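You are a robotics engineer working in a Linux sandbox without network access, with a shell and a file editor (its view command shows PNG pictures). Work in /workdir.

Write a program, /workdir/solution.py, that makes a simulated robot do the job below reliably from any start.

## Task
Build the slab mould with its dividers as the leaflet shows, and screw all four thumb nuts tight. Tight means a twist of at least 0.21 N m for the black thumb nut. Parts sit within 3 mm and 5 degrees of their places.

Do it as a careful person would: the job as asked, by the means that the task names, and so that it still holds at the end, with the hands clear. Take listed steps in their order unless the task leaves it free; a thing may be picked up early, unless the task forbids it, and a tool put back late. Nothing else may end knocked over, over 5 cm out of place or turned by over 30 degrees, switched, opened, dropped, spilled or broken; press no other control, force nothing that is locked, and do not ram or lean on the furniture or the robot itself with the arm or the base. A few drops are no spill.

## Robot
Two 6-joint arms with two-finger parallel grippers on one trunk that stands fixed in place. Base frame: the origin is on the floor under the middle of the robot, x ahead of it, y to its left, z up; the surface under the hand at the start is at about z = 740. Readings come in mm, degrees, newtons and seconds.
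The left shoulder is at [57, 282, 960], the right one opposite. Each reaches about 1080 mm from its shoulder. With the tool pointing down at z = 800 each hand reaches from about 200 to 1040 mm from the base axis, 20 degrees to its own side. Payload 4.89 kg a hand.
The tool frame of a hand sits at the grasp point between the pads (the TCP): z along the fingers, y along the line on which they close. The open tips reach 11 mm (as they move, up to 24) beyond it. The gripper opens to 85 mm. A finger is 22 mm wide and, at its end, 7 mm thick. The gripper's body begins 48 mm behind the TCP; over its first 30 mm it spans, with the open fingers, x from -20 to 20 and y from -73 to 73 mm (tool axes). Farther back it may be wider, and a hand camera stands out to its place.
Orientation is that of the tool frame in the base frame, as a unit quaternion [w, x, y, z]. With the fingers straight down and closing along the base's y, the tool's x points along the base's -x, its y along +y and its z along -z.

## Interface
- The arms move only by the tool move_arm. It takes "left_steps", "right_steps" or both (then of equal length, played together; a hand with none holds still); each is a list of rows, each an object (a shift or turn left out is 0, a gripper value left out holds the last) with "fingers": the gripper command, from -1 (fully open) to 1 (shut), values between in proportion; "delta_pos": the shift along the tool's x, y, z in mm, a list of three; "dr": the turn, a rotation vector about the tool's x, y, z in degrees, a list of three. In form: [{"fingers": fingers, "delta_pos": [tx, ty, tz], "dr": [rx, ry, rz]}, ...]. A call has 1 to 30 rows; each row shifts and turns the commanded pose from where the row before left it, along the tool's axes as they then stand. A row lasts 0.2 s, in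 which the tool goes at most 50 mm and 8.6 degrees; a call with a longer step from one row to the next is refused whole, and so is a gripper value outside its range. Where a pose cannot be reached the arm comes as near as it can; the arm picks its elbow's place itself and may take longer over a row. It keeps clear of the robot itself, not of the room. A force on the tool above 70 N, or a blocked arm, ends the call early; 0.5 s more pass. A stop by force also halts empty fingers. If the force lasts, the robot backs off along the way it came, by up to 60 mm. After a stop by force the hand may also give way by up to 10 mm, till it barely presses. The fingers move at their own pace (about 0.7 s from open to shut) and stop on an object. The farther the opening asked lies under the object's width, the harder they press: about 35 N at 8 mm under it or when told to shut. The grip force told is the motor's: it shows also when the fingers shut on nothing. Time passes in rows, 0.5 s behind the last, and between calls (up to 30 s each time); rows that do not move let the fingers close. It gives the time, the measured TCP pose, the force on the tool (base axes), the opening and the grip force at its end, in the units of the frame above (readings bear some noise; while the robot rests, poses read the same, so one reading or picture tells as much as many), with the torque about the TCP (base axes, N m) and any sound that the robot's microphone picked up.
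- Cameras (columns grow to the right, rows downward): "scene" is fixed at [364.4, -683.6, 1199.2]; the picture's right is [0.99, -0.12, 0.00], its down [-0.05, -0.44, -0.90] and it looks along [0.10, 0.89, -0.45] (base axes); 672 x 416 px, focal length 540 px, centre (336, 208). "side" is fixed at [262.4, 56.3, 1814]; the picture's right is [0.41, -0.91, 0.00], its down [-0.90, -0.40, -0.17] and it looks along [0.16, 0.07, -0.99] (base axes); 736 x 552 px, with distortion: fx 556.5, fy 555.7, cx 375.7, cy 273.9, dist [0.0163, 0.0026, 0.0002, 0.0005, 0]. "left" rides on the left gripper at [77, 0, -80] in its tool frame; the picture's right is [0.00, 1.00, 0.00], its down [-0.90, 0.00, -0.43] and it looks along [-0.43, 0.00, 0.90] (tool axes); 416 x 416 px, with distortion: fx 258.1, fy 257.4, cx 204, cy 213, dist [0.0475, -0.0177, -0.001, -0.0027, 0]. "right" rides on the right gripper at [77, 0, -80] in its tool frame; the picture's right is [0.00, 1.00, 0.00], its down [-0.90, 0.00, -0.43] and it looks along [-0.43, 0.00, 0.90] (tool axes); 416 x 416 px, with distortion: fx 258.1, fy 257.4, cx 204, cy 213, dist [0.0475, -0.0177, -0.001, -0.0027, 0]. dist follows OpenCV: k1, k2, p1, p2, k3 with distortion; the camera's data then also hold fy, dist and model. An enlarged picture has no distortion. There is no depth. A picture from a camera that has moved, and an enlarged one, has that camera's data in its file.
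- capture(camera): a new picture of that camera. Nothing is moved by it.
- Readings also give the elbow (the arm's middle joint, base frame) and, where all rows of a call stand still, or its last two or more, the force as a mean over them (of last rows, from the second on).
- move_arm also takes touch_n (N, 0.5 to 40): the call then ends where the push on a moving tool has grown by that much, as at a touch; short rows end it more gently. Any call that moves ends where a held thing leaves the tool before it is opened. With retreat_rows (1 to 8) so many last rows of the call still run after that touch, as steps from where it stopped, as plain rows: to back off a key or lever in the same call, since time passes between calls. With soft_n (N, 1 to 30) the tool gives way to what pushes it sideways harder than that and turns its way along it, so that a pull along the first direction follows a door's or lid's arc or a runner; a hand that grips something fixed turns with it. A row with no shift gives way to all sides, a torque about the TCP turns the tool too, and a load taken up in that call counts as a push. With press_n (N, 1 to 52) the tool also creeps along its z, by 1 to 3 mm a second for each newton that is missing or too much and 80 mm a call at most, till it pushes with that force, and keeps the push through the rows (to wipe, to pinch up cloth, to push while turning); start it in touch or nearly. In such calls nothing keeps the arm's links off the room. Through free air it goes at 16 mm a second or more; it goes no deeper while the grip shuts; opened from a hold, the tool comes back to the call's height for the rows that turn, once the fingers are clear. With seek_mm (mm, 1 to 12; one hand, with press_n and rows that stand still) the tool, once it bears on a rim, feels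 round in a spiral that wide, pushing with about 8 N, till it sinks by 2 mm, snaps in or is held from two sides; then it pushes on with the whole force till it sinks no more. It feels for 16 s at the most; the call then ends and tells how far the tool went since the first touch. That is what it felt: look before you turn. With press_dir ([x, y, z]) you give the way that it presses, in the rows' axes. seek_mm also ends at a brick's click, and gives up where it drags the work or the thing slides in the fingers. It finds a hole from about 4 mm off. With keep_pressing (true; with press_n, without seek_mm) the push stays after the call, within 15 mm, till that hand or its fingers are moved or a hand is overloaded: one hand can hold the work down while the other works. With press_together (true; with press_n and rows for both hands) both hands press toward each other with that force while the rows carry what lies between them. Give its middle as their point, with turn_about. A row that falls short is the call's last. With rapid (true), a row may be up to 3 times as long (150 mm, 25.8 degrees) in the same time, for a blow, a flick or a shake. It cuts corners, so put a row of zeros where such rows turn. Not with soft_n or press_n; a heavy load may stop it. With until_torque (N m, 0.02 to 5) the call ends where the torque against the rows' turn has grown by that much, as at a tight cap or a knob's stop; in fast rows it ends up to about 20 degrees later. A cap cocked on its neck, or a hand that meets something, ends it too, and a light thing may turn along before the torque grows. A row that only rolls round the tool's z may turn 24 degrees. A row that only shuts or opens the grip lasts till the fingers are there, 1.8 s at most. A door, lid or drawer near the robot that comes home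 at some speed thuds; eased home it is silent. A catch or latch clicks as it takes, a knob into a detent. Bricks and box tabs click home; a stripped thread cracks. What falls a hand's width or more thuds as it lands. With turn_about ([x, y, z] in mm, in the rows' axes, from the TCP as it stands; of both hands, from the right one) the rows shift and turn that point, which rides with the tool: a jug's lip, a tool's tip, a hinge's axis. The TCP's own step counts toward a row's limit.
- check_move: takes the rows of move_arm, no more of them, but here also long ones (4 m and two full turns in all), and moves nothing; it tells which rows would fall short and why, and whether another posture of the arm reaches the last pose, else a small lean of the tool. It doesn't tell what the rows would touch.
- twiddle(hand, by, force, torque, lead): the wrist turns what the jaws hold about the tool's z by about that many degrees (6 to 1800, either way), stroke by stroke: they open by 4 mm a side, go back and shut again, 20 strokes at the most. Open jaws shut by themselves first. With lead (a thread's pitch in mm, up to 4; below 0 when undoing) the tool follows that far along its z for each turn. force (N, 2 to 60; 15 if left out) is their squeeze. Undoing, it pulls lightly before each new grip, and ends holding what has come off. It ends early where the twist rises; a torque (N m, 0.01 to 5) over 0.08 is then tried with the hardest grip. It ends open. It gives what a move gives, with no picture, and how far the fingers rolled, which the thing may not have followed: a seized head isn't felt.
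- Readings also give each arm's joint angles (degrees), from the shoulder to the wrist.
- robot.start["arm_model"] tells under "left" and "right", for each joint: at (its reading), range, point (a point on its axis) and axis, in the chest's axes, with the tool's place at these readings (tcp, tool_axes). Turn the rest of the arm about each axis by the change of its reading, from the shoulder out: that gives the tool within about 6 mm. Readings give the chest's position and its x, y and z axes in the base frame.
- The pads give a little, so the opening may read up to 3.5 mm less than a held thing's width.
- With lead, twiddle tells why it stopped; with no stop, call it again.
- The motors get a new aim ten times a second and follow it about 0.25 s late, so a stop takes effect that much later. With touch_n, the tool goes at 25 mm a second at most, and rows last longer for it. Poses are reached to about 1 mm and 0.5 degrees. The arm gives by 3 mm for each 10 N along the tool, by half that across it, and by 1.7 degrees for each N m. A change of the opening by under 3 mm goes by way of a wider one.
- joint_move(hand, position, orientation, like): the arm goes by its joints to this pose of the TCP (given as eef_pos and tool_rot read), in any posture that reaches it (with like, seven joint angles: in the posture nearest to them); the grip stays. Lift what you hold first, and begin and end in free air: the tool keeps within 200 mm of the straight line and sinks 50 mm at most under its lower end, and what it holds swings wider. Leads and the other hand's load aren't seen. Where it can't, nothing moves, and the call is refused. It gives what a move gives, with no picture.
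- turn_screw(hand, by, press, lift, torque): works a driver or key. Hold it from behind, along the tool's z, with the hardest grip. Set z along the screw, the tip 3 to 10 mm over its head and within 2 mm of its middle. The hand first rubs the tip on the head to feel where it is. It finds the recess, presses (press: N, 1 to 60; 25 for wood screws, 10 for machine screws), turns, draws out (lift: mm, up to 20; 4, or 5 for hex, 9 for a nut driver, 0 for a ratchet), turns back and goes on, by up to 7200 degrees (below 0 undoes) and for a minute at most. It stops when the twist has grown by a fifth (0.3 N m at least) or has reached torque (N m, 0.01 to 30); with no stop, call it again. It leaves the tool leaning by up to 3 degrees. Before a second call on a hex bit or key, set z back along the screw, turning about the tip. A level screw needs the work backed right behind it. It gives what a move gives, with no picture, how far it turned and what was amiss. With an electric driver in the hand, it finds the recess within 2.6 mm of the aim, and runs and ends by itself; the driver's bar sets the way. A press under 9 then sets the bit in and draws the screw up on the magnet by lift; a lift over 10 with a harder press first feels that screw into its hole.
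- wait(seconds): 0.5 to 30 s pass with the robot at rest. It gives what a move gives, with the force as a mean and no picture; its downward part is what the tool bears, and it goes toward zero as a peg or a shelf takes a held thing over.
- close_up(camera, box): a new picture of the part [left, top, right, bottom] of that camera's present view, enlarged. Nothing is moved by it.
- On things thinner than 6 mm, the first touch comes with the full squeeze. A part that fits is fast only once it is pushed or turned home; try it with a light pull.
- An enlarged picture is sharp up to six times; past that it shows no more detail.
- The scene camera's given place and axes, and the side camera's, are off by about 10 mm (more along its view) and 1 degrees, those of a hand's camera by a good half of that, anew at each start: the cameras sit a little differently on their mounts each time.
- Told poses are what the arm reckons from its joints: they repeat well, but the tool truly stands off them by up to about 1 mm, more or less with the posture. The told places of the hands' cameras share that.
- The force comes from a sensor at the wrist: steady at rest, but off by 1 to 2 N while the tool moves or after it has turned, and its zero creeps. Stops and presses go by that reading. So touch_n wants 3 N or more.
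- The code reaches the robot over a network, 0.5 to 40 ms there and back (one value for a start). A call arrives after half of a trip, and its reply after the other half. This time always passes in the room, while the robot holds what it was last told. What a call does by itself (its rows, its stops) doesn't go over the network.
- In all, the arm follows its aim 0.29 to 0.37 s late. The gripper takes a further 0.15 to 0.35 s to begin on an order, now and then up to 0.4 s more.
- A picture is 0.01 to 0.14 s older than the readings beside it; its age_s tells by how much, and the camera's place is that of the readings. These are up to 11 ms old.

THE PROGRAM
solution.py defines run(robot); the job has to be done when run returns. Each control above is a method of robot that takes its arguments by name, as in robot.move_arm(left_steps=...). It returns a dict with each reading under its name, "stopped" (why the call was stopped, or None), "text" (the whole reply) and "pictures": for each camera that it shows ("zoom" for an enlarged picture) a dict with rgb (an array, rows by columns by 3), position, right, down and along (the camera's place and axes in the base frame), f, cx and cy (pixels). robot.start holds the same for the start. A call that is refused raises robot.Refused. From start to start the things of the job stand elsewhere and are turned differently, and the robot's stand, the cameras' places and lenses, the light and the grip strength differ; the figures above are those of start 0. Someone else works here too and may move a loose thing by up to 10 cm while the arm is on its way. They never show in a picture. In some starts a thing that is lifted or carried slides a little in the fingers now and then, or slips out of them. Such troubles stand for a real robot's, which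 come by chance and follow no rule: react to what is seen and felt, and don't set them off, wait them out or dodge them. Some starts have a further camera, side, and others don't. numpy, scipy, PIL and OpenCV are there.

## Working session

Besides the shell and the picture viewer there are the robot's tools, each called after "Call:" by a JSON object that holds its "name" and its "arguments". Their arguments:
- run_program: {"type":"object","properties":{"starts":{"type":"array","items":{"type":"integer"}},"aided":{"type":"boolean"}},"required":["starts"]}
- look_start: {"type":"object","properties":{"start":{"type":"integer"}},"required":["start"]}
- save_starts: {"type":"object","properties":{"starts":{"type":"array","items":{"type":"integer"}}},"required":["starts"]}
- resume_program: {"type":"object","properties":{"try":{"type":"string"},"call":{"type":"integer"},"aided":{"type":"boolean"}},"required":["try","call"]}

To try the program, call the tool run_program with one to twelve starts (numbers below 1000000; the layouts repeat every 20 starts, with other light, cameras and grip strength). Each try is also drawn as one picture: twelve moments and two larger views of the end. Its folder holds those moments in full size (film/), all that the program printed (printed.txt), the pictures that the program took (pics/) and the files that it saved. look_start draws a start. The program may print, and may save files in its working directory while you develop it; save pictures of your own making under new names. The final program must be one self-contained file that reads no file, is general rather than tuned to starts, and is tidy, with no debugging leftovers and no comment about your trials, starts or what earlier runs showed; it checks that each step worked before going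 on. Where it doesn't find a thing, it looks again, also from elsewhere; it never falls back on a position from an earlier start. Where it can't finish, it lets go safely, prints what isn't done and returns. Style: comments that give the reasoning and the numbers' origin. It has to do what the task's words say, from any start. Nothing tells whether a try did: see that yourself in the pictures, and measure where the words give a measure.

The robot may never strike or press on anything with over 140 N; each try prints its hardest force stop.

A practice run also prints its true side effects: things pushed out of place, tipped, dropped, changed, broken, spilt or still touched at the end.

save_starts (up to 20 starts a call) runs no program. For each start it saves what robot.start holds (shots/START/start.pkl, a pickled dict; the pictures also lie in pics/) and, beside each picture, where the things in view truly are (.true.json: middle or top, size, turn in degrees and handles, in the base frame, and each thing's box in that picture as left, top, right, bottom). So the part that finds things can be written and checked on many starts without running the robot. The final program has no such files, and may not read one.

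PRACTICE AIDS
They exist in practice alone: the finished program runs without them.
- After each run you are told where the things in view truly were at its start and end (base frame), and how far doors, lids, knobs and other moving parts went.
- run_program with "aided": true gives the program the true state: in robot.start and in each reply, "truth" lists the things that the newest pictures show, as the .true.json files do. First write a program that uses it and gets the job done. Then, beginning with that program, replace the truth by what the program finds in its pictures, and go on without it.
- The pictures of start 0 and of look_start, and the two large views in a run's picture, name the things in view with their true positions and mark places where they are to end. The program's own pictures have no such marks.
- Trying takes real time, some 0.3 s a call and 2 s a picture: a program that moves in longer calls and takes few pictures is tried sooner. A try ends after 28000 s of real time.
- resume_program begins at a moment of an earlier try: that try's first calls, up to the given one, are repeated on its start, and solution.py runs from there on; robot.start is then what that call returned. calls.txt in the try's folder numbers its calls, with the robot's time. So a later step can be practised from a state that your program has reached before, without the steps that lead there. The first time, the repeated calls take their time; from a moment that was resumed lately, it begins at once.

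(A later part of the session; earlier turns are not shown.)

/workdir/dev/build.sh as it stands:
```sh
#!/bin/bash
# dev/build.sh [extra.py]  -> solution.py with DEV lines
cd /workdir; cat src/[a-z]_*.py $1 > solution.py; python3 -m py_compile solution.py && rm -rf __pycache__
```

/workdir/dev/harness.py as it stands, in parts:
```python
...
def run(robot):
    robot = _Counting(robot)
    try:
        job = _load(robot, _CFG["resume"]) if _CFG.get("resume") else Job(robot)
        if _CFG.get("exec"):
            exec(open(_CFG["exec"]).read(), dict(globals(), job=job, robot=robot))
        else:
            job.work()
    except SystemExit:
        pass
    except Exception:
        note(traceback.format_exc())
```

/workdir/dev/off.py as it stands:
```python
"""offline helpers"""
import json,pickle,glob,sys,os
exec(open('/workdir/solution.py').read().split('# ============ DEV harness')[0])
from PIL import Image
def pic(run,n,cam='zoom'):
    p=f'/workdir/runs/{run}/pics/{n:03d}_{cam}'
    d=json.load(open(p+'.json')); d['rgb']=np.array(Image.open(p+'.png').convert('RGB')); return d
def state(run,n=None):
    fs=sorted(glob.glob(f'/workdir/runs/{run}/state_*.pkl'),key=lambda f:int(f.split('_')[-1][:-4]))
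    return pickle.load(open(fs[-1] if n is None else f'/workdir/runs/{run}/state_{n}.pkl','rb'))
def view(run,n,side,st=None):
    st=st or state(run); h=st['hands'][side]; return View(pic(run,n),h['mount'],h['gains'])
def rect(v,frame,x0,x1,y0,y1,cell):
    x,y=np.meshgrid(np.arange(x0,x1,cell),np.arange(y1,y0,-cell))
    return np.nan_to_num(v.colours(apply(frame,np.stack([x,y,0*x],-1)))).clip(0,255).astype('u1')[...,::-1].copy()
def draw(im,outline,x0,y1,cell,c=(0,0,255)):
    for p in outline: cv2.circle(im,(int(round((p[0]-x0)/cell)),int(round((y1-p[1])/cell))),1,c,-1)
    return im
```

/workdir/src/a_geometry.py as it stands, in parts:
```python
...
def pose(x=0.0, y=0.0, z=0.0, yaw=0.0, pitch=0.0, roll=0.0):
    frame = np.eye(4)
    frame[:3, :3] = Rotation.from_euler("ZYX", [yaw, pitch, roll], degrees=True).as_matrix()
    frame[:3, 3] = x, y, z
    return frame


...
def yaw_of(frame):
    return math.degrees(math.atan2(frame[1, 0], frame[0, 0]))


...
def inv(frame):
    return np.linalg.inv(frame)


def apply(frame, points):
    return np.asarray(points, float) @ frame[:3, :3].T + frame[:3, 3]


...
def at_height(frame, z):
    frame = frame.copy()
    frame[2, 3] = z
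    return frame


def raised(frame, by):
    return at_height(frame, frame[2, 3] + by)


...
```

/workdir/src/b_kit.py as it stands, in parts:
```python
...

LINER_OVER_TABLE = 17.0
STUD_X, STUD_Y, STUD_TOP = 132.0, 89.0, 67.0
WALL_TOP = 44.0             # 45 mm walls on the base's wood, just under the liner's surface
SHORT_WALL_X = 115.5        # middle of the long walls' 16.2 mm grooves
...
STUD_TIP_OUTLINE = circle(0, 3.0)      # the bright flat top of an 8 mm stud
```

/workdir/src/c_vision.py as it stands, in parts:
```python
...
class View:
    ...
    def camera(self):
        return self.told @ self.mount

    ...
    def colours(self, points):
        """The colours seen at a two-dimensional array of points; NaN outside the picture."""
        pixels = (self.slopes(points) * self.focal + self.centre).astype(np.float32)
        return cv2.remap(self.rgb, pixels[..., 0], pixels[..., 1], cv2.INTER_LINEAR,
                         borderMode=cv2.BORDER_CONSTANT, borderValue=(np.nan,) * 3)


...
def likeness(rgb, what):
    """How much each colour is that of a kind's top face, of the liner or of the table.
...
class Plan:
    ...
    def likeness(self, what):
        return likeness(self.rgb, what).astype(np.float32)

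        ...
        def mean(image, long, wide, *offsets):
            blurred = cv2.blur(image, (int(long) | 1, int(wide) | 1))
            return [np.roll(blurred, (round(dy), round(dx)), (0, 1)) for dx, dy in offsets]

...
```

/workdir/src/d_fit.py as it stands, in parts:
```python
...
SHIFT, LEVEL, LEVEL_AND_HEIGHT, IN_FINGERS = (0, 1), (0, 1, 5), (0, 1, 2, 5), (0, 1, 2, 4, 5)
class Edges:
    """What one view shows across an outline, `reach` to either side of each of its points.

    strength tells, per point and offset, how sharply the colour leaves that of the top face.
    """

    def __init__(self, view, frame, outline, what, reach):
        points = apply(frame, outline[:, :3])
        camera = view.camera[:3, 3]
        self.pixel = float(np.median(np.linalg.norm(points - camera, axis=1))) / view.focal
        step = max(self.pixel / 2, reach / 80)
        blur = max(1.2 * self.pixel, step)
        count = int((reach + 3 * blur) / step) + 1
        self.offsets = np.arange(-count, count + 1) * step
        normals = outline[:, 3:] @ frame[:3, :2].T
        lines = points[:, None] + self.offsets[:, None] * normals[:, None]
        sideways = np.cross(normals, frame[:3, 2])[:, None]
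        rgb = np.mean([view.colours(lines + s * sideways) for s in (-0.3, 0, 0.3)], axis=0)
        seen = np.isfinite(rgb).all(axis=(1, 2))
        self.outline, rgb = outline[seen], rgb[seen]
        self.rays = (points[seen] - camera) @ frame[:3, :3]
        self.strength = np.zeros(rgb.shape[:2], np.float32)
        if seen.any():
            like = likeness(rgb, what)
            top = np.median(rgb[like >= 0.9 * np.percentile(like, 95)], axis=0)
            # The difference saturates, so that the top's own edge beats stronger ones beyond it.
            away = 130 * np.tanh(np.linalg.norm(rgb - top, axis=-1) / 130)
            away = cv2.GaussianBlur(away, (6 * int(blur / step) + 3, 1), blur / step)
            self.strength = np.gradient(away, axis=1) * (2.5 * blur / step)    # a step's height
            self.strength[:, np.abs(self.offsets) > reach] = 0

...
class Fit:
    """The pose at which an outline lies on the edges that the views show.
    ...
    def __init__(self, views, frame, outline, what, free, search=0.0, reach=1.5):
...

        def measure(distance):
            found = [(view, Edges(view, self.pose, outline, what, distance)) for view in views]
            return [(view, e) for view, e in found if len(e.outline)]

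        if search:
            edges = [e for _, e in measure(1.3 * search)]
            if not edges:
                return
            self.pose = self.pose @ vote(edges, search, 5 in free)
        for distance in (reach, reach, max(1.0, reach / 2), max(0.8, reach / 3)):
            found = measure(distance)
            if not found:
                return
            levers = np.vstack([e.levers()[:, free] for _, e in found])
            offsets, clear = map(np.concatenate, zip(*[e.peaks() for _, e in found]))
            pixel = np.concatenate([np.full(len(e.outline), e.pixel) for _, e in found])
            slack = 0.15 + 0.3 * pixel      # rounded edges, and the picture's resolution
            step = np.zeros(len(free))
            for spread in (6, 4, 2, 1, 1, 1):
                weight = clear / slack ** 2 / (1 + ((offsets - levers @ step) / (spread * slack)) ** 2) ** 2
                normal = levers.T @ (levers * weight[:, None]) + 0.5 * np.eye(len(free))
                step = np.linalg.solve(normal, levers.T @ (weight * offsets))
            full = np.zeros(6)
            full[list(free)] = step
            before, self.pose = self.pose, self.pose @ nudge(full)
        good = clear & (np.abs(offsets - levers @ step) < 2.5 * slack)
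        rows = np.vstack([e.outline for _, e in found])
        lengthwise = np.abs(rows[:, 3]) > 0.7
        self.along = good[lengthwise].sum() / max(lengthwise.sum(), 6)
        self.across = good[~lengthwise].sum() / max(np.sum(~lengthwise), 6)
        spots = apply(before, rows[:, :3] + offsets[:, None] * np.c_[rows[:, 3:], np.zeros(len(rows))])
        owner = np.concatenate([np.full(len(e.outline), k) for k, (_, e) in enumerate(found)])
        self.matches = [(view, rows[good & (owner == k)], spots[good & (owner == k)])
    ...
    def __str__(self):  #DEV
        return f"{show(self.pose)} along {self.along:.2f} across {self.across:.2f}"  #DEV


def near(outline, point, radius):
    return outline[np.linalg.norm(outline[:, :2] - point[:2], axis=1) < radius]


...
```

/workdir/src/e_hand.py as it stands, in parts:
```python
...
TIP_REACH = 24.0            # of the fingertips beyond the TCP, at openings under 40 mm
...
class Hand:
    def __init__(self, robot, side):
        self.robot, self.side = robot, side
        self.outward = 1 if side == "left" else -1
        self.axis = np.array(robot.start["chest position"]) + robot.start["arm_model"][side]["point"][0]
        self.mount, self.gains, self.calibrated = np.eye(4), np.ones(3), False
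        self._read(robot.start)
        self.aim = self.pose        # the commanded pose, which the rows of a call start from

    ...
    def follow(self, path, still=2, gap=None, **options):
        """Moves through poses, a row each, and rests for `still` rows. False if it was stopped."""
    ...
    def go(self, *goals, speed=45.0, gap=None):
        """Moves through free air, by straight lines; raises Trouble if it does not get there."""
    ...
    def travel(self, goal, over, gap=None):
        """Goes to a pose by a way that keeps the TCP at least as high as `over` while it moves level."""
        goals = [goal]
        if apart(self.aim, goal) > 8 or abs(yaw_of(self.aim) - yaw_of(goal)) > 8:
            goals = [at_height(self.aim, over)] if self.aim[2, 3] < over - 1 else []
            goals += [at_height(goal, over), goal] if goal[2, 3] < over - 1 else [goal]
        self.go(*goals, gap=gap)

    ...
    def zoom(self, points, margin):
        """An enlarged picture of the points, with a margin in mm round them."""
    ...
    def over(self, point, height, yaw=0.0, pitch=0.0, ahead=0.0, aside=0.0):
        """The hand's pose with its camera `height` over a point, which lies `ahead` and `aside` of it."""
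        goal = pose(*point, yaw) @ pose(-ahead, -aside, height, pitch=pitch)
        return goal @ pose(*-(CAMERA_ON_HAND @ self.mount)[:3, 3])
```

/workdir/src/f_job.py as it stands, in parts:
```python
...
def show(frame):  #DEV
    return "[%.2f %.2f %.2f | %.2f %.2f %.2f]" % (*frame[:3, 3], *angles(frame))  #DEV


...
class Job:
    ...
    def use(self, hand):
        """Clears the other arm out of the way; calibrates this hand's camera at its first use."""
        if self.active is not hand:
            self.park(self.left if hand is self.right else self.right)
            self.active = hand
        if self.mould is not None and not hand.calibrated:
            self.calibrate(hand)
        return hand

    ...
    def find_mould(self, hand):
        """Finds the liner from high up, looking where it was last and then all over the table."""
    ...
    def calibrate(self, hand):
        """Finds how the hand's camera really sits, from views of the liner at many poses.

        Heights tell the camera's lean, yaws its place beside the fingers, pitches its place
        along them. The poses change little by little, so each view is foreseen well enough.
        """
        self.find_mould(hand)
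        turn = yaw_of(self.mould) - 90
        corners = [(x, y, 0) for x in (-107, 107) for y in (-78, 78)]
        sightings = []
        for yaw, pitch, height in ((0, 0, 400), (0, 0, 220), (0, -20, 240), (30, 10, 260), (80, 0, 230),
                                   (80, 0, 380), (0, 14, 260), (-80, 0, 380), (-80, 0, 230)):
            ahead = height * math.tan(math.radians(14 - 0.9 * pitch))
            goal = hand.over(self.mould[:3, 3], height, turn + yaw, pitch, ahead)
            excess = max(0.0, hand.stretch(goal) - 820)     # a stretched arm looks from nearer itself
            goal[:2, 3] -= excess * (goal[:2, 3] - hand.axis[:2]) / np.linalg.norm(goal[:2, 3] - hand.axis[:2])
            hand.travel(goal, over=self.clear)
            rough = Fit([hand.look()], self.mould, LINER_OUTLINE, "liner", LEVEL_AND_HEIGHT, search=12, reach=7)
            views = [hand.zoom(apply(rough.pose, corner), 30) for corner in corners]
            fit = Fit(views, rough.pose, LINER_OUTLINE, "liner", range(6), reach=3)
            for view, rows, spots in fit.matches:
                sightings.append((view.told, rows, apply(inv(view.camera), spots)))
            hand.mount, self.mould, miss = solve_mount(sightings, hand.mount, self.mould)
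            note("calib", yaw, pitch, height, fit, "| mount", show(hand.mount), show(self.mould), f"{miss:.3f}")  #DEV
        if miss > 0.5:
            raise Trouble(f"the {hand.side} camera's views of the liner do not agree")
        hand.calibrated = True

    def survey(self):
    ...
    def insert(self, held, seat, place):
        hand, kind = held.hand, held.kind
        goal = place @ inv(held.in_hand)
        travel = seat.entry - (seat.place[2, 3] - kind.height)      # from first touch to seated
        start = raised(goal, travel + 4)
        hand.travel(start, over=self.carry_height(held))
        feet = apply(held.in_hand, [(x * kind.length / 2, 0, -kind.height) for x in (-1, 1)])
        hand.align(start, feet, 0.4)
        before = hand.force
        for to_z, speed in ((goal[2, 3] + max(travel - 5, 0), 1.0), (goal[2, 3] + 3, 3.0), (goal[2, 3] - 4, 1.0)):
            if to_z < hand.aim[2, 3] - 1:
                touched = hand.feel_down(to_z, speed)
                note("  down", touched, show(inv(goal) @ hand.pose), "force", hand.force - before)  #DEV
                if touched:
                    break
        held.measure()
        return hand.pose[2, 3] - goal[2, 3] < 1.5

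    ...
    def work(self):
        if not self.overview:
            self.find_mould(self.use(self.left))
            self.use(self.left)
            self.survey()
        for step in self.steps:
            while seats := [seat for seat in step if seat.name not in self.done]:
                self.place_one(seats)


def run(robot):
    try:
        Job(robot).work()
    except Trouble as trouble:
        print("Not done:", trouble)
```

View /workdir/view/a.png

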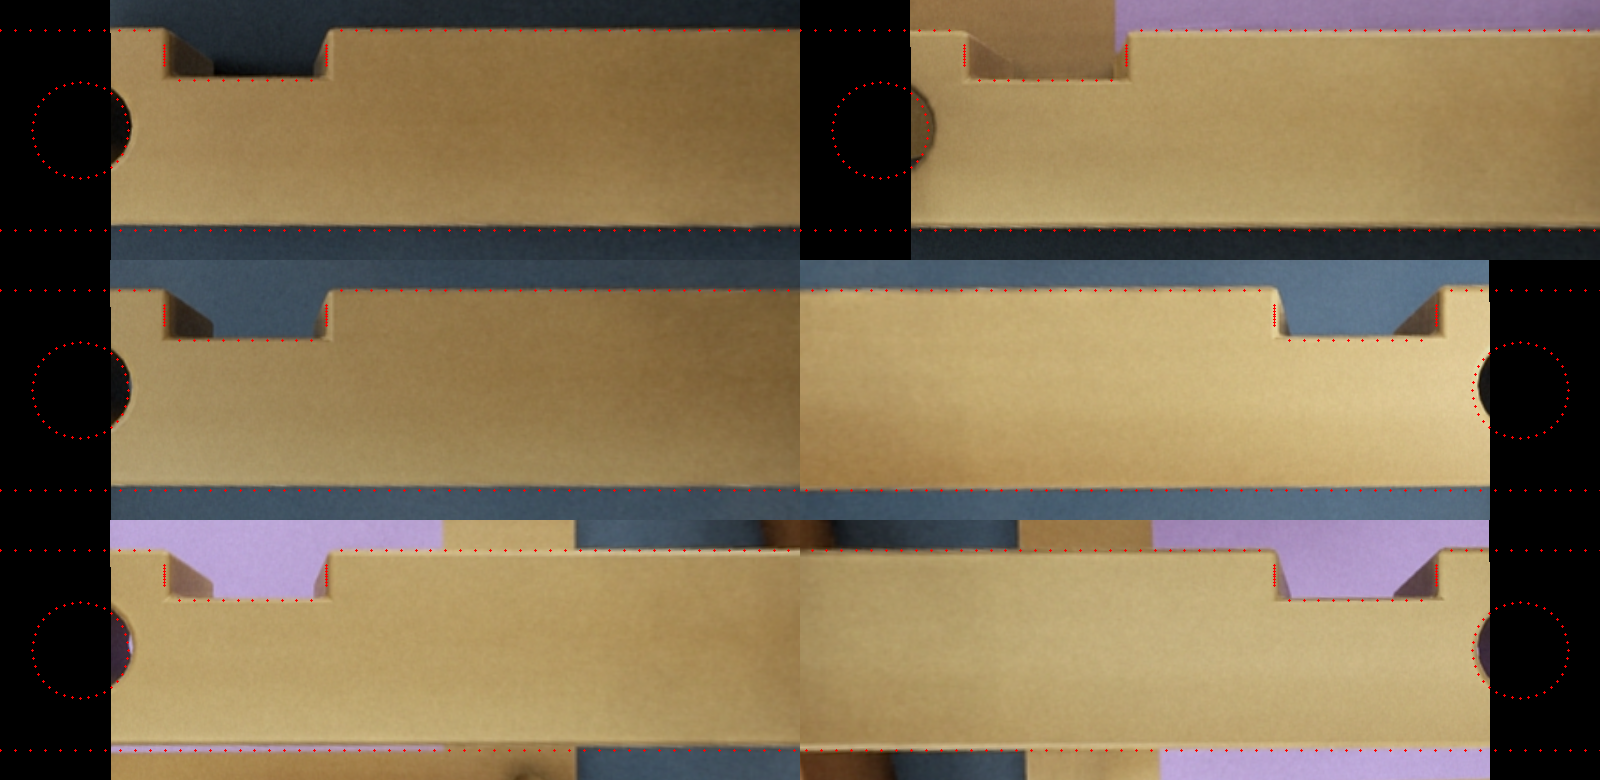

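```bash
cd /workdir && python3 - <<'E'
s=open('src/d_fit.py').read()
s=s.replace('''            levers = np.vstack([e.levers()[:, free] for _, e in found])
''','''            levers = np.vstack([e.levers()[:, free] for _, e in found])
            # Bevels make a top face look a little narrower all round; that is fitted as well.
            levers = np.c_[levers, np.ones(len(levers))]
''')
s=s.replace('''            step = np.zeros(len(free))
''','''            step = np.zeros(len(free) + 1)
            firmness = np.diag([0.5] * len(free) + [1e6 if 2 in free else 30.0])
''')
s=s.replace("+ 0.5 * np.eye(len(free))","+ firmness")
s=s.replace("full[list(free)] = step\n","full[list(free)] = step[:-1]\n            self.growth = step[-1]  #DEV\n")
s=s.replace('''along {self.along:.2f} across {self.across:.2f}"''','''along {self.along:.2f} across {self.across:.2f} g {getattr(self, 'growth', 0):.2f}"''')
open('src/d_fit.py','w').write(s)

s=open('src/b_kit.py').read()
s=s.replace("LINER_OVER_TABLE = 17.0","LINER_OVER_TABLE = 16.5").replace("132.0, 89.0, 67.0","132.0, 89.0, 67.5").replace("WALL_TOP = 44.0 ","WALL_TOP = 44.5 ")
open('src/b_kit.py','w').write(s)

s=open('src/e_hand.py').read()
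s=s.replace("self.mount, self.gains, self.calibrated = np.eye(4), np.ones(3), False","self.mount, self.gains = np.eye(4), np.ones(3)\n        self.liner_height = None    # as this hand sees it, once its camera is calibrated")
open('src/e_hand.py','w').write(s)

s=open('src/f_job.py').read()
s=s.replace('''        if self.mould is not None and not hand.calibrated:
            self.calibrate(hand)
''','''        if hand.liner_height is None:
            self.calibrate(hand)
        self.mould = at_height(self.mould, hand.liner_height)
''')
s=s.replace("        hand.calibrated = True\n","        hand.liner_height = self.mould[2, 3]\n")
s=s.replace('''            self.find_mould(self.use(self.left))
''','')
s=s.replace('''        before = hand.force
        for to_z''','''        before, twist = hand.force, hand.torque
        for depth in (-2, 0, 1.5, 3, 4.5):
            hand.follow([raised(goal, travel - depth)], still=3)
            note("  probe", depth, show(inv(goal) @ hand.pose), np.round((hand.force - before) @ goal[:3, :3], 1), np.round((hand.torque - twist) @ goal[:3, :3], 3))
        for to_z''')
s=s.replace('''"force", hand.force - before)''','''np.round((hand.force - before) @ goal[:3, :3], 1), np.round((hand.torque - twist) @ goal[:3, :3], 3))''')
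open('src/f_job.py','w').write(s)
E
sed -i 's/^            note("calib", yaw.*#DEV$//' src/f_job.py
python3 - <<'E'
s=open('/workdir/src/f_job.py').read()
s=s.replace('''hand.mount, self.mould)

        if miss''','''hand.mount, self.mould)
        note("calib", show(hand.mount), show(self.mould), f"{miss:.3f}")  #DEV
        if miss''')
open('/workdir/src/f_job.py','w').write(s)
s=open('/workdir/dev/harness.py').read()
s=s.replace('''def run(robot):
''','''_log = []
def note(*w):
    _log.append(" ".join(str(x) for x in w)); open("log.txt", "a").write(_log[-1] + "\\n")
def run(robot):
''').replace('''        note(traceback.format_exc())
''','''        note(traceback.format_exc()); print(traceback.format_exc()[-250:])
''')
open('/workdir/dev/harness.py','w').write(s)
E
dev/build.sh dev/harness.py
```

```text
(no output)
```

Call:
{"name": "run_program", "arguments": {"starts": [0,2]}}

```text
start 0: the program ran to its end; ended at 159 s after 162 calls; force stops 0; side effects: slab side is still touched; picture: runs/010_start0/film.png
truly, at the start (base frame, mm): mould base middle [525.0, 164.0, 782.0], turned -91.0 degrees; long mould wall middle [553.0, 572.0, 762.0], turned 15.0 degrees; short mould wall middle [438.0, 408.0, 762.0], turned -94.0 degrees; long divider middle [478.0, -209.0, 783.0], turned 0.0 degrees; dark batten middle [355.0, 190.0, 747.0], turned 1.0 degrees; long mould wall middle [437.0, 464.0, 762.0], turned 0.0 degrees; short mould wall middle [477.0, 352.0, 762.0], turned 96.0 degrees; long divider middle [478.0, -245.0, 783.0], turned 0.0 degrees; dark batten middle [295.0, 257.0, 747.0], turned 179.0 degrees; short divider middle [478.0, -65.0, 783.0], turned 0.0 degrees; short divider middle [478.0, -101.0, 783.0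], turned 0.0 degrees; short divider middle [478.0, -137.0, 783.0], turned 0.0 degrees; short divider middle [478.0, -173.0, 783.0], turned 0.0 degrees; black thumb nut middle [640.0, -114.0, 749.0], turned -38.0 degrees; black thumb nut middle [306.0, 79.0, 749.0], turned -176.0 degrees; black thumb nut middle [337.0, -116.0, 749.0], turned -6.0 degrees
truly, at the end (base frame, mm): mould base middle [525.0, 164.0, 782.0], turned -91.0 degrees; long mould wall middle [614.0, 163.0, 827.0], turned 89.0 degrees; short mould wall middle [438.0, 408.0, 762.0], turned -94.0 degrees; long divider middle [478.0, -209.0, 783.0], turned 0.0 degrees; dark batten middle [355.0, 190.0, 747.0], turned 1.0 degrees; long mould wall middle [437.0, 464.0, 762.0], turned 0.0 degrees; short mould wall middle [477.0, 352.0, 762.0], turned 96.0 degrees; long divider middle [478.0, -245.0, 783.0], turned 0.0 degrees; dark batten middle [295.0, 257.0, 747.0], turned 179.0 degrees; short divider middle [478.0, -65.0, 783.0], turned 0.0 degrees; short divider middle [478.0, -101.0, 783.0], turned 0.0 degrees; short divider middle [478.0, -137.0, 783.0], turned 0.0 degrees; short divider middle [478.0, -173.0, 783.0], turned 0.0 degrees; black thumb nut middle [640.0, -114.0, 749.0], turned -38.0 degrees; black thumb nut middle [306.0, 79.0, 749.0], turned -176.0 degrees; black thumb nut middle [337.0, -116.0, 749.0], turned -6.0 degrees
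 line 1077, in work
    self.place_one(seats)
    ~~~~~~~~~~~~~~^^^^^^^
  File "solution.py", line 1136, in _wrapped
    return _place_one(self, *a)
  File "solution.py", line 1066, in place_one
    raise Trouble("not in")
<run_path>.Trouble: not in

start 2: the program ran to its end; ended at 162 s after 163 calls; force stops 0; side effects: slab side is still touched; picture: runs/010_start2/film.png
truly, at the start (base frame, mm): mould base middle [633.0, 91.0, 782.0], turned -99.0 degrees; long mould wall middle [697.0, 396.0, 762.0], turned 179.0 degrees; short mould wall middle [612.0, 304.0, 762.0], turned -86.0 degrees; long divider middle [648.0, -265.0, 783.0], turned -7.0 degrees; dark batten middle [469.0, 195.0, 747.0], turned -4.0 degrees; long mould wall middle [712.0, 520.0, 762.0], turned -9.0 degrees; short mould wall middle [465.0, 449.0, 762.0], turned 160.0 degrees; long divider middle [644.0, -301.0, 783.0], turned -7.0 degrees; dark batten middle [411.0, 236.0, 747.0], turned 179.0 degrees; short divider middle [665.0, -122.0, 783.0], turned -7.0 degrees; short divider middle [661.0, -158.0, 783.0], turned -7.0 degrees; short divider middle [657.0, -194.0, 783.0], turned -7.0 degrees; short divider middle [653.0, -229.0, 783.0], turned -7.0 degrees; black thumb nut middle [450.0, -150.0, 749.0], turned 72.0 degrees; black thumb nut middle [426.0, -88.0, 749.0], turned -149.0 degrees; black thumb nut middle [428.0, -7.0, 749.0], turned 115.0 degrees
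truly, at the end (base frame, mm): mould base middle [633.0, 91.0, 782.0], turned -99.0 degrees; long mould wall middle [697.0, 396.0, 762.0], turned 179.0 degrees; short mould wall middle [612.0, 304.0, 762.0], turned -86.0 degrees; long divider middle [648.0, -265.0, 783.0], turned -7.0 degrees; dark batten middle [469.0, 195.0, 747.0], turned -4.0 degrees; long mould wall middle [721.0, 78.0, 834.0], turned 81.0 degrees; short mould wall middle [465.0, 449.0, 762.0], turned 160.0 degrees; long divider middle [644.0, -301.0, 783.0], turned -7.0 degrees; dark batten middle [411.0, 236.0, 747.0], turned 179.0 degrees; short divider middle [665.0, -122.0, 783.0], turned -7.0 degrees; short divider middle [661.0, -158.0, 783.0], turned -7.0 degrees; short divider middle [657.0, -194.0, 783.0], turned -7.0 degrees; short divider middle [653.0, -229.0, 783.0], turned -7.0 degrees; black thumb nut middle [450.0, -150.0, 749.0], turned 72.0 degrees; black thumb nut middle [426.0, -88.0, 749.0], turned -149.0 degrees; black thumb nut middle [428.0, -7.0, 749.0], turned 115.0 degrees
 line 1077, in work
    self.place_one(seats)
    ~~~~~~~~~~~~~~^^^^^^^
  File "solution.py", line 1136, in _wrapped
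    return _place_one(self, *a)
  File "solution.py", line 1066, in place_one
    raise Trouble("not in")
<run_path>.Trouble: not in
```

```bash
cd /workdir && for s in 0 2; do grep -v -e '^  File' -e '^    ' runs/010_start$s/log.txt | cut -c1-190; done
```

```text
mould [518.64 170.92 756.50 | 88.40 0.00 0.00] along 1.00 across 1.00 g 1.24
calib [-6.81 0.58 9.93 | -0.54 0.37 -0.30] [523.76 163.79 755.67 | 89.02 0.00 0.00] 0.069
mould [519.48 164.86 755.67 | 88.44 0.00 0.00] along 1.00 across 1.00 g 0.74
calib [1.40 5.48 2.41 | -0.61 -0.03 0.08] [524.62 164.72 757.53 | 88.98 0.00 0.00] 0.111
#### saved at call 130 done 0 t 111.2
guesses long wall [(0.93, '[552.00 572.00 786.03 | 14.00 0.00 0.00]'), (0.84, '[440.00 464.00 786.03 | 0.00 0.00 0.00]')]
inspect long wall [552.00 572.00 784.17 | 14.00 0.00 0.00] -> [550.00 571.50 784.17 | 16.00 0.00 0.00]
  fits [552.12 572.23 784.17 | 15.76 0.00 0.00] along 1.00 across 1.00 g -0.21 [552.02 572.21 784.17 | -164.24 0.00 0.00] along 0.66 across 0.92 g -0.20
== far long wall left t 119.9
  hover [552.34 571.61 784.17 | 15.65 0.00 0.00] along 1.00 across 1.00 g -0.24 moved [0.05 -0.66 0.00 | -0.11 0.00 0.00]
  align 0 1.27 [-0.87 1.17 0.53 | 0.09 0.21 0.14]
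  align 1 0.15 [0.07 0.07 -0.07 | 0.09 -0.21 -0.14]
  gap 19.9 force [-0.3 -0.2 -0.4]
  gripped [552.13 571.94 784.17 | 15.71 0.00 0.00] along 1.00 across 1.00 g -0.24 in hand [30.22 0.03 8.08 | 0.04 0.26 -0.05]
  loose [30.37 0.31 5.99 | 0.13 0.65 -0.05]
  held change [-0.09 0.40 -1.13 | 0.02 -0.27 -0.00] 1.00 0.95 gap 19.9
  guide [609.94 30.15 823.17 | 88.98 0.00 0.00] along 0.89 across 0.83 g -0.04 off [-1.03 1.28 0.00 | -0.00 0.00 0.00]
  guide [615.69 292.91 823.17 | 88.98 0.00 0.00] along 0.67 across 0.72 g 0.41 off [-2.21 0.23 0.00 | -0.00 0.00 0.00]
  span -1.18 turn -0.23
  held change [0.24 0.36 0.09 | -0.08 -1.34 0.00] 1.00 0.91 gap 19.9
  align 0 0.46 [-0.55 0.05 -0.45 | -0.00 -0.14 -0.12]
  align 1 0.45 [-0.36 0.25 -0.05 | -0.17 0.10 -0.21]
  align 2 0.91 [-0.36 0.35 -0.45 | 0.16 -0.38 0.12]
  align 3 0.59 [0.55 -0.03 -0.26 | 0.16 -0.06 0.12]
  align 4 0.53 [-0.05 -0.04 0.24 | -0.17 0.18 0.03]
  probe -2 [0.17 -0.09 69.75 | -0.17 0.18 0.03] [0.2 0.1 0.4] [-0.02  0.01  0.  ]
  probe 0 [0.06 0.11 68.25 | -0.17 0.18 0.03] [ 0.2 -0.1 -0. ] [ 0.02  0.01 -0.  ]
  probe 1.5 [0.16 -0.29 66.75 | -0.17 0.18 0.03] [ 0.1 -0.4  0.2] [ 0.01 -0.01  0.03]
  probe 3 [0.05 0.01 65.25 | -0.17 0.18 0.03] [ 0.2 -0.1  0.5] [0.01 0.01 0.01]
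  probe 4.5 [0.25 -0.19 63.84 | -0.17 0.18 0.03] [ 0.1 -0.1  0.8] [-0.01 -0.01  0.  ]
stopped: stopped in row 7 (left hand): the force on the tool changed by as much as was asked; the commanded pose now lies on the row's line, as far along as the tool got
  down True [0.19 -0.10 50.34 | -0.17 0.51 0.03] [ 4.2  0.9 -1.1] [-0.101  0.448 -0.15 ]
  held change [2.03 -0.68 2.51 | -0.56 -0.12 -0.00] 1.00 0.88 gap 19.9
Traceback (most recent call last):
<run_path>.Trouble: not in

mould [631.81 88.94 756.50 | 81.09 0.00 0.00] along 1.00 across 1.00 g -0.97
calib [2.23 -1.55 -5.90 | -0.16 0.11 -0.36] [632.86 91.78 757.12 | 81.22 0.00 0.00] 0.069
mould [631.87 82.29 757.12 | 81.06 0.00 0.00] along 1.00 across 1.00 g -0.35
calib [5.06 4.22 -3.24 | 0.02 0.54 0.28] [633.35 91.20 758.50 | 81.07 0.00 0.00] 0.097
#### saved at call 130 done 0 t 112.5
guesses long wall [(0.83, '[710.00 520.00 787.00 | 170.00 0.00 0.00]'), (0.82, '[696.00 398.00 787.00 | 0.00 0.00 0.00]')]
inspect long wall [710.00 520.00 785.62 | 170.00 0.00 0.00] -> [714.00 519.50 785.62 | 170.00 0.00 0.00]
  fits [711.06 520.45 785.62 | 170.84 0.00 0.00] along 0.66 across 0.92 g -0.14 [711.20 520.42 785.62 | -9.15 0.00 0.00] along 1.00 across 1.00 g -0.15
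== far long wall left t 121.4
  hover [710.93 520.35 785.62 | -9.15 0.00 0.00] along 1.00 across 1.00 g -0.16 moved [-0.25 -0.11 0.00 | 0.01 0.00 0.00]
  align 0 0.76 [0.20 0.52 0.68 | -0.26 -0.21 0.25]
  align 1 0.52 [0.52 0.47 -0.02 | 0.09 0.00 0.00]
  gap 20.0 force [-0.7  0.  -0.1]
  gripped [710.99 520.80 785.62 | -9.15 0.00 0.00] along 1.00 across 1.00 g -0.20 in hand [29.86 0.38 7.63 | -0.02 0.10 0.01]
  loose [29.60 0.35 5.33 | -0.01 0.51 0.01]
  held change [0.06 0.06 0.34 | 0.04 -0.15 0.00] 1.00 0.97 gap 20.0
missed by [0.16 -2.04 -0.33 | -0.10 0.26 0.22]
  guide [700.23 -52.23 824.62 | 81.07 0.00 0.00] along 0.94 across 0.67 g -0.03 off [0.69 0.68 0.00 | -0.00 0.00 0.00]
  guide [740.88 208.07 824.62 | 81.07 0.00 0.00] along 0.67 across 0.83 g 0.10 off [0.15 0.91 0.00 | -0.00 0.00 0.00]
  span -0.54 turn 0.05
  held change [0.14 0.24 -0.21 | 0.07 -0.61 -0.00] 0.62 0.93 gap 20.0
  align 0 1.36 [-0.05 0.44 0.26 | 0.35 -0.32 -0.20]
  align 1 1.80 [0.12 0.66 0.36 | 0.42 0.00 -0.23]
  align 2 1.35 [-0.05 0.44 0.26 | 0.26 -0.05 0.18]
  align 3 0.99 [0.21 0.07 0.16 | -0.39 -0.21 0.20]
  align 4 0.44 [0.44 -0.10 0.16 | 0.10 0.16 -0.24]
  probe -2 [0.58 -0.21 70.16 | 0.10 0.16 -0.24] [0.1 0.4 0.4] [-0.054  0.022  0.   ]
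  probe 0 [0.66 -0.09 68.56 | 0.10 0.16 -0.24] [0.1 0.3 0.4] [-0.034  0.025  0.   ]
  probe 1.5 [0.57 -0.21 67.06 | 0.10 0.16 -0.24] [0.4 0.5 0.1] [-0.053  0.083  0.   ]
  probe 3 [0.36 -0.14 65.66 | 0.10 0.16 -0.24] [ 0.5 -0.1  0.4] [ 0.006  0.092 -0.02 ]
  probe 4.5 [0.45 -0.12 64.16 | 0.10 0.16 -0.24] [-0.1 -0.   0.6] [ 0.02   0.003 -0.02 ]
stopped: stopped in row 5 (left hand): the force on the tool changed by as much as was asked; the commanded pose now lies on the row's line, as far along as the tool got
  down True [0.44 -0.12 56.26 | 0.10 -0.07 -0.14] [-5.4  0.6  0.6] [-0.147 -0.812  0.04 ]
  held change [0.47 0.07 -0.56 | 0.06 0.30 0.00] 1.00 1.00 gap 20.0
Traceback (most recent call last):
<run_path>.Trouble: not in
```

```bash
cd /workdir && cat > dev/x_tri.py <<'E'
hand=job.use(job.left)
import pickle
rec=[]
for sx,sy in ((-1,-1),(1,-1),(-1,1),(1,1)):
    F=job.mould@pose(sx*STUD_X,sy*STUD_Y,STUD_TOP); spot=F[:3,3]
    A=[];b=[]
    for ahead,aside in ((0,0),(60,0),(10,50),(10,-50)):
        hand.travel(hand.over(spot,150,yaw_of(job.mould),0,ahead,aside),over=job.clear)
        v=hand.zoom(spot,26)
        fit=Fit([v],F,STUD_TIP_OUTLINE,"white",SHIFT,search=5)
        c=v.camera[:3,3]; d=fit.pose[:3,3]-c; d/=np.linalg.norm(d); M=np.eye(3)-np.outer(d,d); A.append(M); b.append(M@c)
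        note(sx,sy,ahead,aside,show(inv(F)@fit.pose),fit.along,fit.across,round(fit.growth,2))
    p=np.linalg.lstsq(np.vstack(A),np.concatenate(b),rcond=None)[0]
    note("stud",np.round(apply(inv(job.mould),p),2),np.round(p,2))
g=job.mould@pose(0,0,TIP_REACH,-90)
hand.travel(raised(g,8),over=job.clear,gap=4)
for k in range(14):
    hand.follow([raised(g,6-k)],still=3); note("liner",show(inv(g)@hand.pose),hand.force)
    if k==0: f0=hand.force
    if abs(hand.force[2]-f0[2])>12: break
hand.go(raised(g,100))
E
echo '{"exec":"/workdir/dev/x_tri.py","resume":"/workdir/runs/010_start2/state_130.pkl"}' > dev/cfg.json; sed -n 128,132p runs/010_start2/calls.txt
```

```text
128 109.7 s close_up
129 112.5 s move_arm
130 112.5 s close_up
131 118.2 s move_arm
132 121.4 s move_arm
```

Call:
{"name": "resume_program", "arguments": {"try": "010_start2", "call": 130}}

```text
start 2: the program ran to its end; ended at 186 s after 51 calls; force stops 0; side effects: none; picture: runs/011_start2/film.png
truly, at the start (base frame, mm): mould base middle [633.0, 91.0, 782.0], turned -99.0 degrees; long mould wall middle [697.0, 396.0, 762.0], turned 179.0 degrees; short mould wall middle [612.0, 304.0, 762.0], turned -86.0 degrees; long divider middle [648.0, -265.0, 783.0], turned -7.0 degrees; dark batten middle [469.0, 195.0, 747.0], turned -4.0 degrees; long mould wall middle [712.0, 520.0, 762.0], turned -9.0 degrees; short mould wall middle [465.0, 449.0, 762.0], turned 160.0 degrees; long divider middle [644.0, -301.0, 783.0], turned -7.0 degrees; dark batten middle [411.0, 236.0, 747.0], turned 179.0 degrees; short divider middle [665.0, -122.0, 783.0], turned -7.0 degrees; short divider middle [661.0, -158.0, 783.0], turned -7.0 degrees; short divider middle [657.0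, -194.0, 783.0], turned -7.0 degrees; short divider middle [653.0, -229.0, 783.0], turned -7.0 degrees; black thumb nut middle [450.0, -150.0, 749.0], turned 72.0 degrees; black thumb nut middle [426.0, -88.0, 749.0], turned -149.0 degrees; black thumb nut middle [428.0, -7.0, 749.0], turned 115.0 degrees
truly, at the end (base frame, mm): mould base middle [633.0, 91.0, 782.0], turned -99.0 degrees; long mould wall middle [697.0, 396.0, 762.0], turned 179.0 degrees; short mould wall middle [612.0, 304.0, 762.0], turned -86.0 degrees; long divider middle [648.0, -265.0, 783.0], turned -7.0 degrees; dark batten middle [469.0, 195.0, 747.0], turned -4.0 degrees; long mould wall middle [712.0, 520.0, 762.0], turned -9.0 degrees; short mould wall middle [465.0, 449.0, 762.0], turned 160.0 degrees; long divider middle [644.0, -301.0, 783.0], turned -7.0 degrees; dark batten middle [411.0, 236.0, 747.0], turned 179.0 degrees; short divider middle [665.0, -122.0, 783.0], turned -7.0 degrees; short divider middle [661.0, -158.0, 783.0], turned -7.0 degrees; short divider middle [657.0, -194.0, 783.0], turned -7.0 degrees; short divider middle [653.0, -229.0, 783.0], turned -7.0 degrees; black thumb nut middle [450.0, -150.0, 749.0], turned 72.0 degrees; black thumb nut middle [426.0, -88.0, 749.0], turned -149.0 degrees; black thumb nut middle [428.0, -7.0, 749.0], turned 115.0 degrees
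```

```bash
cd /workdir && cat $(ls -d runs/* | tail -1)/log.txt | cut -c1-160; ls runs | tail -2
```

```text
missed by [-1.20 -0.90 -1.00 | 0.11 -0.00 0.11]
-1 -1 0 0 [0.70 0.51 0.00 | -0.00 0.00 0.00] 1.0 0.9444444444444444 -0.04
-1 -1 60 0 [0.06 0.59 0.00 | -0.00 0.00 0.00] 0.8333333333333334 0.7777777777777778 -0.03
-1 -1 10 50 [0.40 -0.04 0.00 | -0.00 0.00 0.00] 1.0 1.0 -0.05
-1 -1 10 -50 [0.42 0.93 0.00 | -0.00 0.00 0.00] 1.0 0.7222222222222222 -0.04
stud [-131.41  -88.49   66.07] [700.37 -52.36 823.19]
1 -1 0 0 [0.45 0.78 0.00 | -0.00 0.00 0.00] 0.8333333333333334 0.8333333333333334 -0.04
1 -1 60 0 [0.02 0.58 0.00 | -0.00 0.00 0.00] 0.5555555555555556 0.8888888888888888 0.29
1 -1 10 50 [0.41 0.83 0.00 | -0.00 0.00 0.00] 1.0 1.0 -0.06
1 -1 10 -50 [0.20 1.28 0.00 | -0.00 0.00 0.00] 0.5555555555555556 0.7777777777777778 -0.02
stud [132.38 -88.14  66.72] [740.97 208.29 823.85]
-1 1 0 0 [0.25 0.53 0.00 | -0.00 0.00 0.00] 1.0 1.0 -0.04
-1 1 60 0 [0.24 0.39 0.00 | -0.00 0.00 0.00] 0.8888888888888888 0.8333333333333334 -0.04
-1 1 10 50 [0.17 0.11 0.00 | -0.00 0.00 0.00] 1.0 1.0 -0.04
-1 1 10 -50 [0.49 0.92 0.00 | -0.00 0.00 0.00] 0.9444444444444444 0.8888888888888888 0.23
stud [-131.6    89.49   66.61] [524.52 -24.92 823.74]
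1 1 0 0 [-0.12 1.09 0.00 | -0.00 0.00 0.00] 1.0 1.0 -0.04
1 1 60 0 [-0.18 1.09 0.00 | -0.00 0.00 0.00] 0.7222222222222222 0.8333333333333334 -0.01
1 1 10 50 [-0.15 0.96 0.00 | -0.00 0.00 0.00] 1.0 1.0 -0.06
1 1 10 -50 [-0.04 1.39 0.00 | -0.00 0.00 0.00] 0.8888888888888888 0.8333333333333334 -0.03
stud [131.94  90.14  66.99] [564.78 235.53 824.12]
liner [0.57 -0.11 7.08 | 0.32 -0.01 -0.11] [-0.1 -0.5  0.1]
liner [0.66 0.00 6.28 | 0.32 -0.01 -0.11] [-0.4 -0.5  0.2]
liner [0.56 -0.01 4.88 | 0.32 -0.01 -0.11] [-0.5 -0.6  0.2]
liner [0.69 -0.19 3.88 | 0.32 -0.01 -0.11] [-0.6 -0.5 -0.1]
liner [0.57 -0.11 2.88 | 0.32 -0.01 -0.11] [-0.7 -0.2 -0.3]
liner [0.47 -0.13 1.88 | 0.32 -0.01 -0.11] [-1.  -1.  -0.4]
liner [0.54 0.09 0.88 | 0.32 -0.01 -0.11] [-1.  -0.9 -0.1]
liner [0.67 -0.10 -0.22 | 0.32 -0.01 -0.11] [-0.6 -0.8  0.2]
liner [0.69 -0.19 -0.62 | 0.32 -0.01 -0.11] [-0.4 -0.8  1.9]
liner [1.05 -0.54 -0.62 | 0.21 0.11 -0.12] [-0.2 -1.8  4.2]
liner [1.10 -0.23 -0.72 | 0.21 0.11 -0.12] [-1.7 -1.4  5.7]
liner [1.10 -0.23 -0.72 | 0.21 0.11 -0.01] [-1.5  0.1  7.4]
liner [1.10 -0.23 -0.72 | 0.21 0.11 -0.01] [-2.   0.5  9.6]
liner [1.10 -0.23 -0.72 | 0.21 0.11 -0.01] [-2.5  1.  11.7]
010_start2
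011_start2
```

```bash
cd /workdir && python3 - <<'E'
s=open('src/d_fit.py').read()
s=s.replace('''    strength tells, per point and offset, how sharply the colour leaves that of the top face.
''','''    strength tells, per point and offset, how sharply the colour leaves that of the top face.
    That colour is known by `what` the thing is; with None, it is taken from just inside each point.
''')
s=s.replace('''            like = likeness(rgb, what)
            top = np.median(rgb[like >= 0.9 * np.percentile(like, 95)], axis=0)
''','''            if what is None:
                top = rgb[:, self.offsets < -reach].mean(axis=1, keepdims=True)
            else:
                like = likeness(rgb, what)
                top = np.median(rgb[like >= 0.9 * np.percentile(like, 95)], axis=0)
''')
s=s.replace('''        def measure(distance):
            found = [(view, Edges(view, self.pose, outline, what, distance)) for view in views]''','''        def measure(distance, colour=what):
            found = [(view, Edges(view, self.pose, outline, colour, distance)) for view in views]''')
s=s.replace('''        for distance in (reach, reach, max(1.0, reach / 2), max(0.8, reach / 3)):
            found = measure(distance)
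''','''        for distance, colour in ((reach, what), (reach, what), (max(0.9, reach / 2), None), (max(0.7, reach / 3), None)):
            found = measure(distance, colour)
''')
open('src/d_fit.py','w').write(s)
s=open('src/b_kit.py').read()
s=s.replace("132.0, 89.0, 67.5","132.0, 89.0, 67.0")
open('src/b_kit.py','w').write(s)
E
dev/build.sh dev/harness.py; cat > /tmp/t.py <<'E'
exec(open('/workdir/dev/off.py').read())
st=state('010_start2'); M=at_height(st['rest']['mould'],st['hands']['left']['liner_height'])
ns=sorted(int(f.split('/')[-1][:3]) for f in glob.glob('/workdir/runs/011_start2/pics/*zoom.png'))[-16:]
ims=[];k=0
for sx,sy in ((-1,-1),(1,-1),(-1,1),(1,1)):
    F=M@pose(sx*STUD_X,sy*STUD_Y,66.6); row=[]
    for j in range(4):
        v=view('011_start2',ns[k],'left',st);k+=1
        fit=Fit([v],F,STUD_TIP_OUTLINE,"white",SHIFT,search=5); print(sx,sy,j,show(inv(F)@fit.pose)[:12],round(fit.along,2),round(fit.across,2),round(fit.growth,2))
        row.append(draw(rect(v,fit.pose,-7,7,-7,7,0.07),STUD_TIP_OUTLINE[::2],-7,7,0.07))
    ims.append(np.hstack(row))
cv2.imwrite('/workdir/view/a.png',np.vstack([np.hstack(ims[:2]),np.hstack(ims[2:])]))
E
python3 /tmp/t.py
```

```text
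-1 -1 0 [0.71 0.50 0 1.0 1.0 -0.03
-1 -1 1 [-0.45 0.15  0.78 0.83 0.42
-1 -1 2 [0.46 0.27 0 1.0 1.0 -0.04
-1 -1 3 [0.48 0.65 0 1.0 0.72 -0.02
1 -1 0 [0.45 0.78 0 0.83 0.89 -0.02
1 -1 1 [0.45 1.03 0 0.89 0.83 -0.01
1 -1 2 [0.47 1.13 0 1.0 1.0 -0.05
1 -1 3 [0.27 0.99 0 0.61 0.83 -0.01
-1 1 0 [0.25 0.52 0 1.0 1.0 -0.03
-1 1 1 [0.60 0.39 0 0.83 0.89 -0.02
-1 1 2 [0.23 0.42 0 1.0 1.0 -0.02
-1 1 3 [0.43 0.62 0 0.89 0.89 0.17
1 1 0 [-0.12 1.09  1.0 1.0 -0.03
1 1 1 [0.19 1.12 0 0.83 0.89 -0.01
1 1 2 [-0.10 1.27  1.0 1.0 -0.05
1 1 3 [0.02 1.10 0 1.0 0.83 -0.01
```

View /workdir/view/a.png

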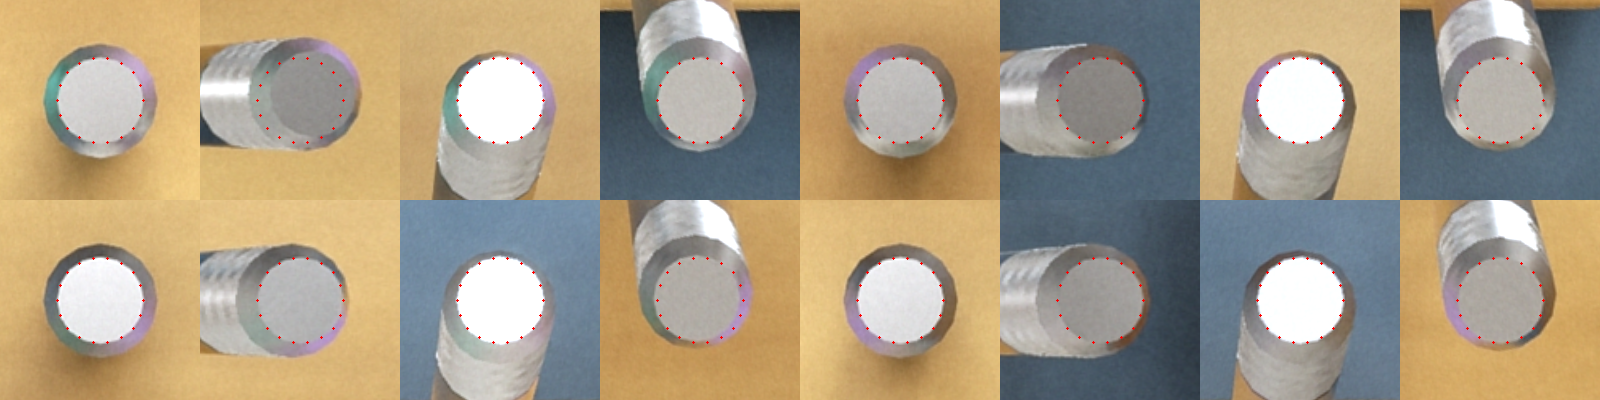

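```bash
cd /workdir && python3 - <<'E'
s=open('src/d_fit.py').read()
s=s.replace('''def near(outline, point, radius):''','''def find_stud(view, frame, search):
    """The middle of a stud's tip, within `search` mm of a pose; None if there is none.

    The tip is a mirror, of any grey. It is told by being a flat of one colour, 6 mm across,
    with other colours all round it: those of its chamfer.
    """
    cell, half = 0.1, int(10 * search) + 50
    y, x = np.mgrid[-half:half + 1, -half:half + 1] * cell
    rgb = np.nan_to_num(view.colours(apply(frame, np.stack([x, y, 0 * x], axis=-1))))
    rgb = cv2.GaussianBlur(rgb, (0, 0), 1.0)
    disc = (np.hypot(*np.mgrid[-28:29, -28:29]) * cell < 2.75).astype(np.float32)
    mean = cv2.filter2D(rgb, -1, disc / disc.sum())
    spread = np.sqrt(np.maximum(cv2.filter2D(rgb ** 2, -1, disc / disc.sum()) - mean ** 2, 0).sum(axis=-1))
    rim = [np.roll(rgb, (round(radius * math.sin(turn)), round(radius * math.cos(turn))), (0, 1))
           for turn in np.linspace(0, 2 * math.pi, 24, endpoint=False) for radius in (33, 45)]
    contrast = np.mean([np.tanh(np.linalg.norm(colour - mean, axis=-1) / 25) for colour in rim], axis=0)
    grey = mean.min(axis=-1) > 0.75 * mean.max(axis=-1)
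    score = (contrast - spread / 30) * grey * (np.hypot(x, y) < search)
    best = np.unravel_index(score.argmax(), score.shape)
    note(f"   stud score {score[best]:.2f} contrast {contrast[best]:.2f} spread {spread[best]:.1f}")  #DEV
    return apply(frame, [x[best], y[best], 0]) if score[best] > 0.35 else None


def near(outline, point, radius):''')
open('src/d_fit.py','w').write(s)
E
dev/build.sh dev/harness.py; cat > /tmp/t.py <<'E'
exec(open('/workdir/dev/off.py').read())
import time
st=state('010_start2'); M=at_height(st['rest']['mould'],st['hands']['left']['liner_height'])
ns=sorted(int(f.split('/')[-1][:3]) for f in glob.glob('/workdir/runs/011_start2/pics/*zoom.png'))[-16:]
ims=[];k=0
for sx,sy in ((-1,-1),(1,-1),(-1,1),(1,1)):
    F=M@pose(sx*STUD_X,sy*STUD_Y,66.6); row=[]
    for j in range(4):
        v=view('011_start2',ns[k],'left',st);k+=1; t0=time.time()
        p=find_stud(v,F,6); print(sx,sy,j,np.round(apply(inv(F),p),2),round(time.time()-t0,2))
        G=F.copy();G[:3,3]=p
        row.append(draw(rect(v,G,-7,7,-7,7,0.07),STUD_TIP_OUTLINE[::2],-7,7,0.07))
    ims.append(np.hstack(row))
cv2.imwrite('/workdir/view/a.png',np.vstack([np.hstack(ims[:2]),np.hstack(ims[2:])]))
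E
python3 /tmp/t.py | paste - -
```

```text
   stud score 0.75 contrast 0.99 spread 7.3	-1 -1 0 [0.7 0.6 0. ] 0.7
   stud score 0.80 contrast 0.93 spread 3.9	-1 -1 1 [0.3 0.6 0. ] 0.17
   stud score 0.92 contrast 1.00 spread 2.4	-1 -1 2 [0.5 0.3 0. ] 0.15
   stud score 0.89 contrast 0.98 spread 2.7	-1 -1 3 [0.5 0.5 0. ] 0.15
   stud score 0.73 contrast 0.97 spread 7.2	1 -1 0 [0.5 0.9 0. ] 0.16
   stud score 0.80 contrast 0.93 spread 3.9	1 -1 1 [0.4 0.9 0. ] 0.15
   stud score 0.92 contrast 1.00 spread 2.5	1 -1 2 [0.5 1.1 0. ] 0.15
   stud score 0.83 contrast 0.91 spread 2.4	1 -1 3 [0.4 0.9 0. ] 0.15
   stud score 0.70 contrast 1.00 spread 9.0	-1 1 0 [0.2 0.5 0. ] 0.16
   stud score 0.75 contrast 0.94 spread 5.7	-1 1 1 [0.7 0.5 0. ] 0.18
   stud score 0.96 contrast 1.00 spread 1.3	-1 1 2 [0.2 0.4 0. ] 0.16
   stud score 0.86 contrast 0.94 spread 2.4	-1 1 3 [0.1 0.7 0. ] 0.15
   stud score 0.68 contrast 1.00 spread 9.5	1 1 0 [-0.2  1.2  0. ] 0.16
   stud score 0.68 contrast 0.91 spread 7.0	1 1 1 [-0.  1.  0.] 0.16
   stud score 0.92 contrast 1.00 spread 2.4	1 1 2 [-0.1  1.3  0. ] 0.19
   stud score 0.85 contrast 0.94 spread 2.6	1 1 3 [0.1 1.2 0. ] 0.15
```

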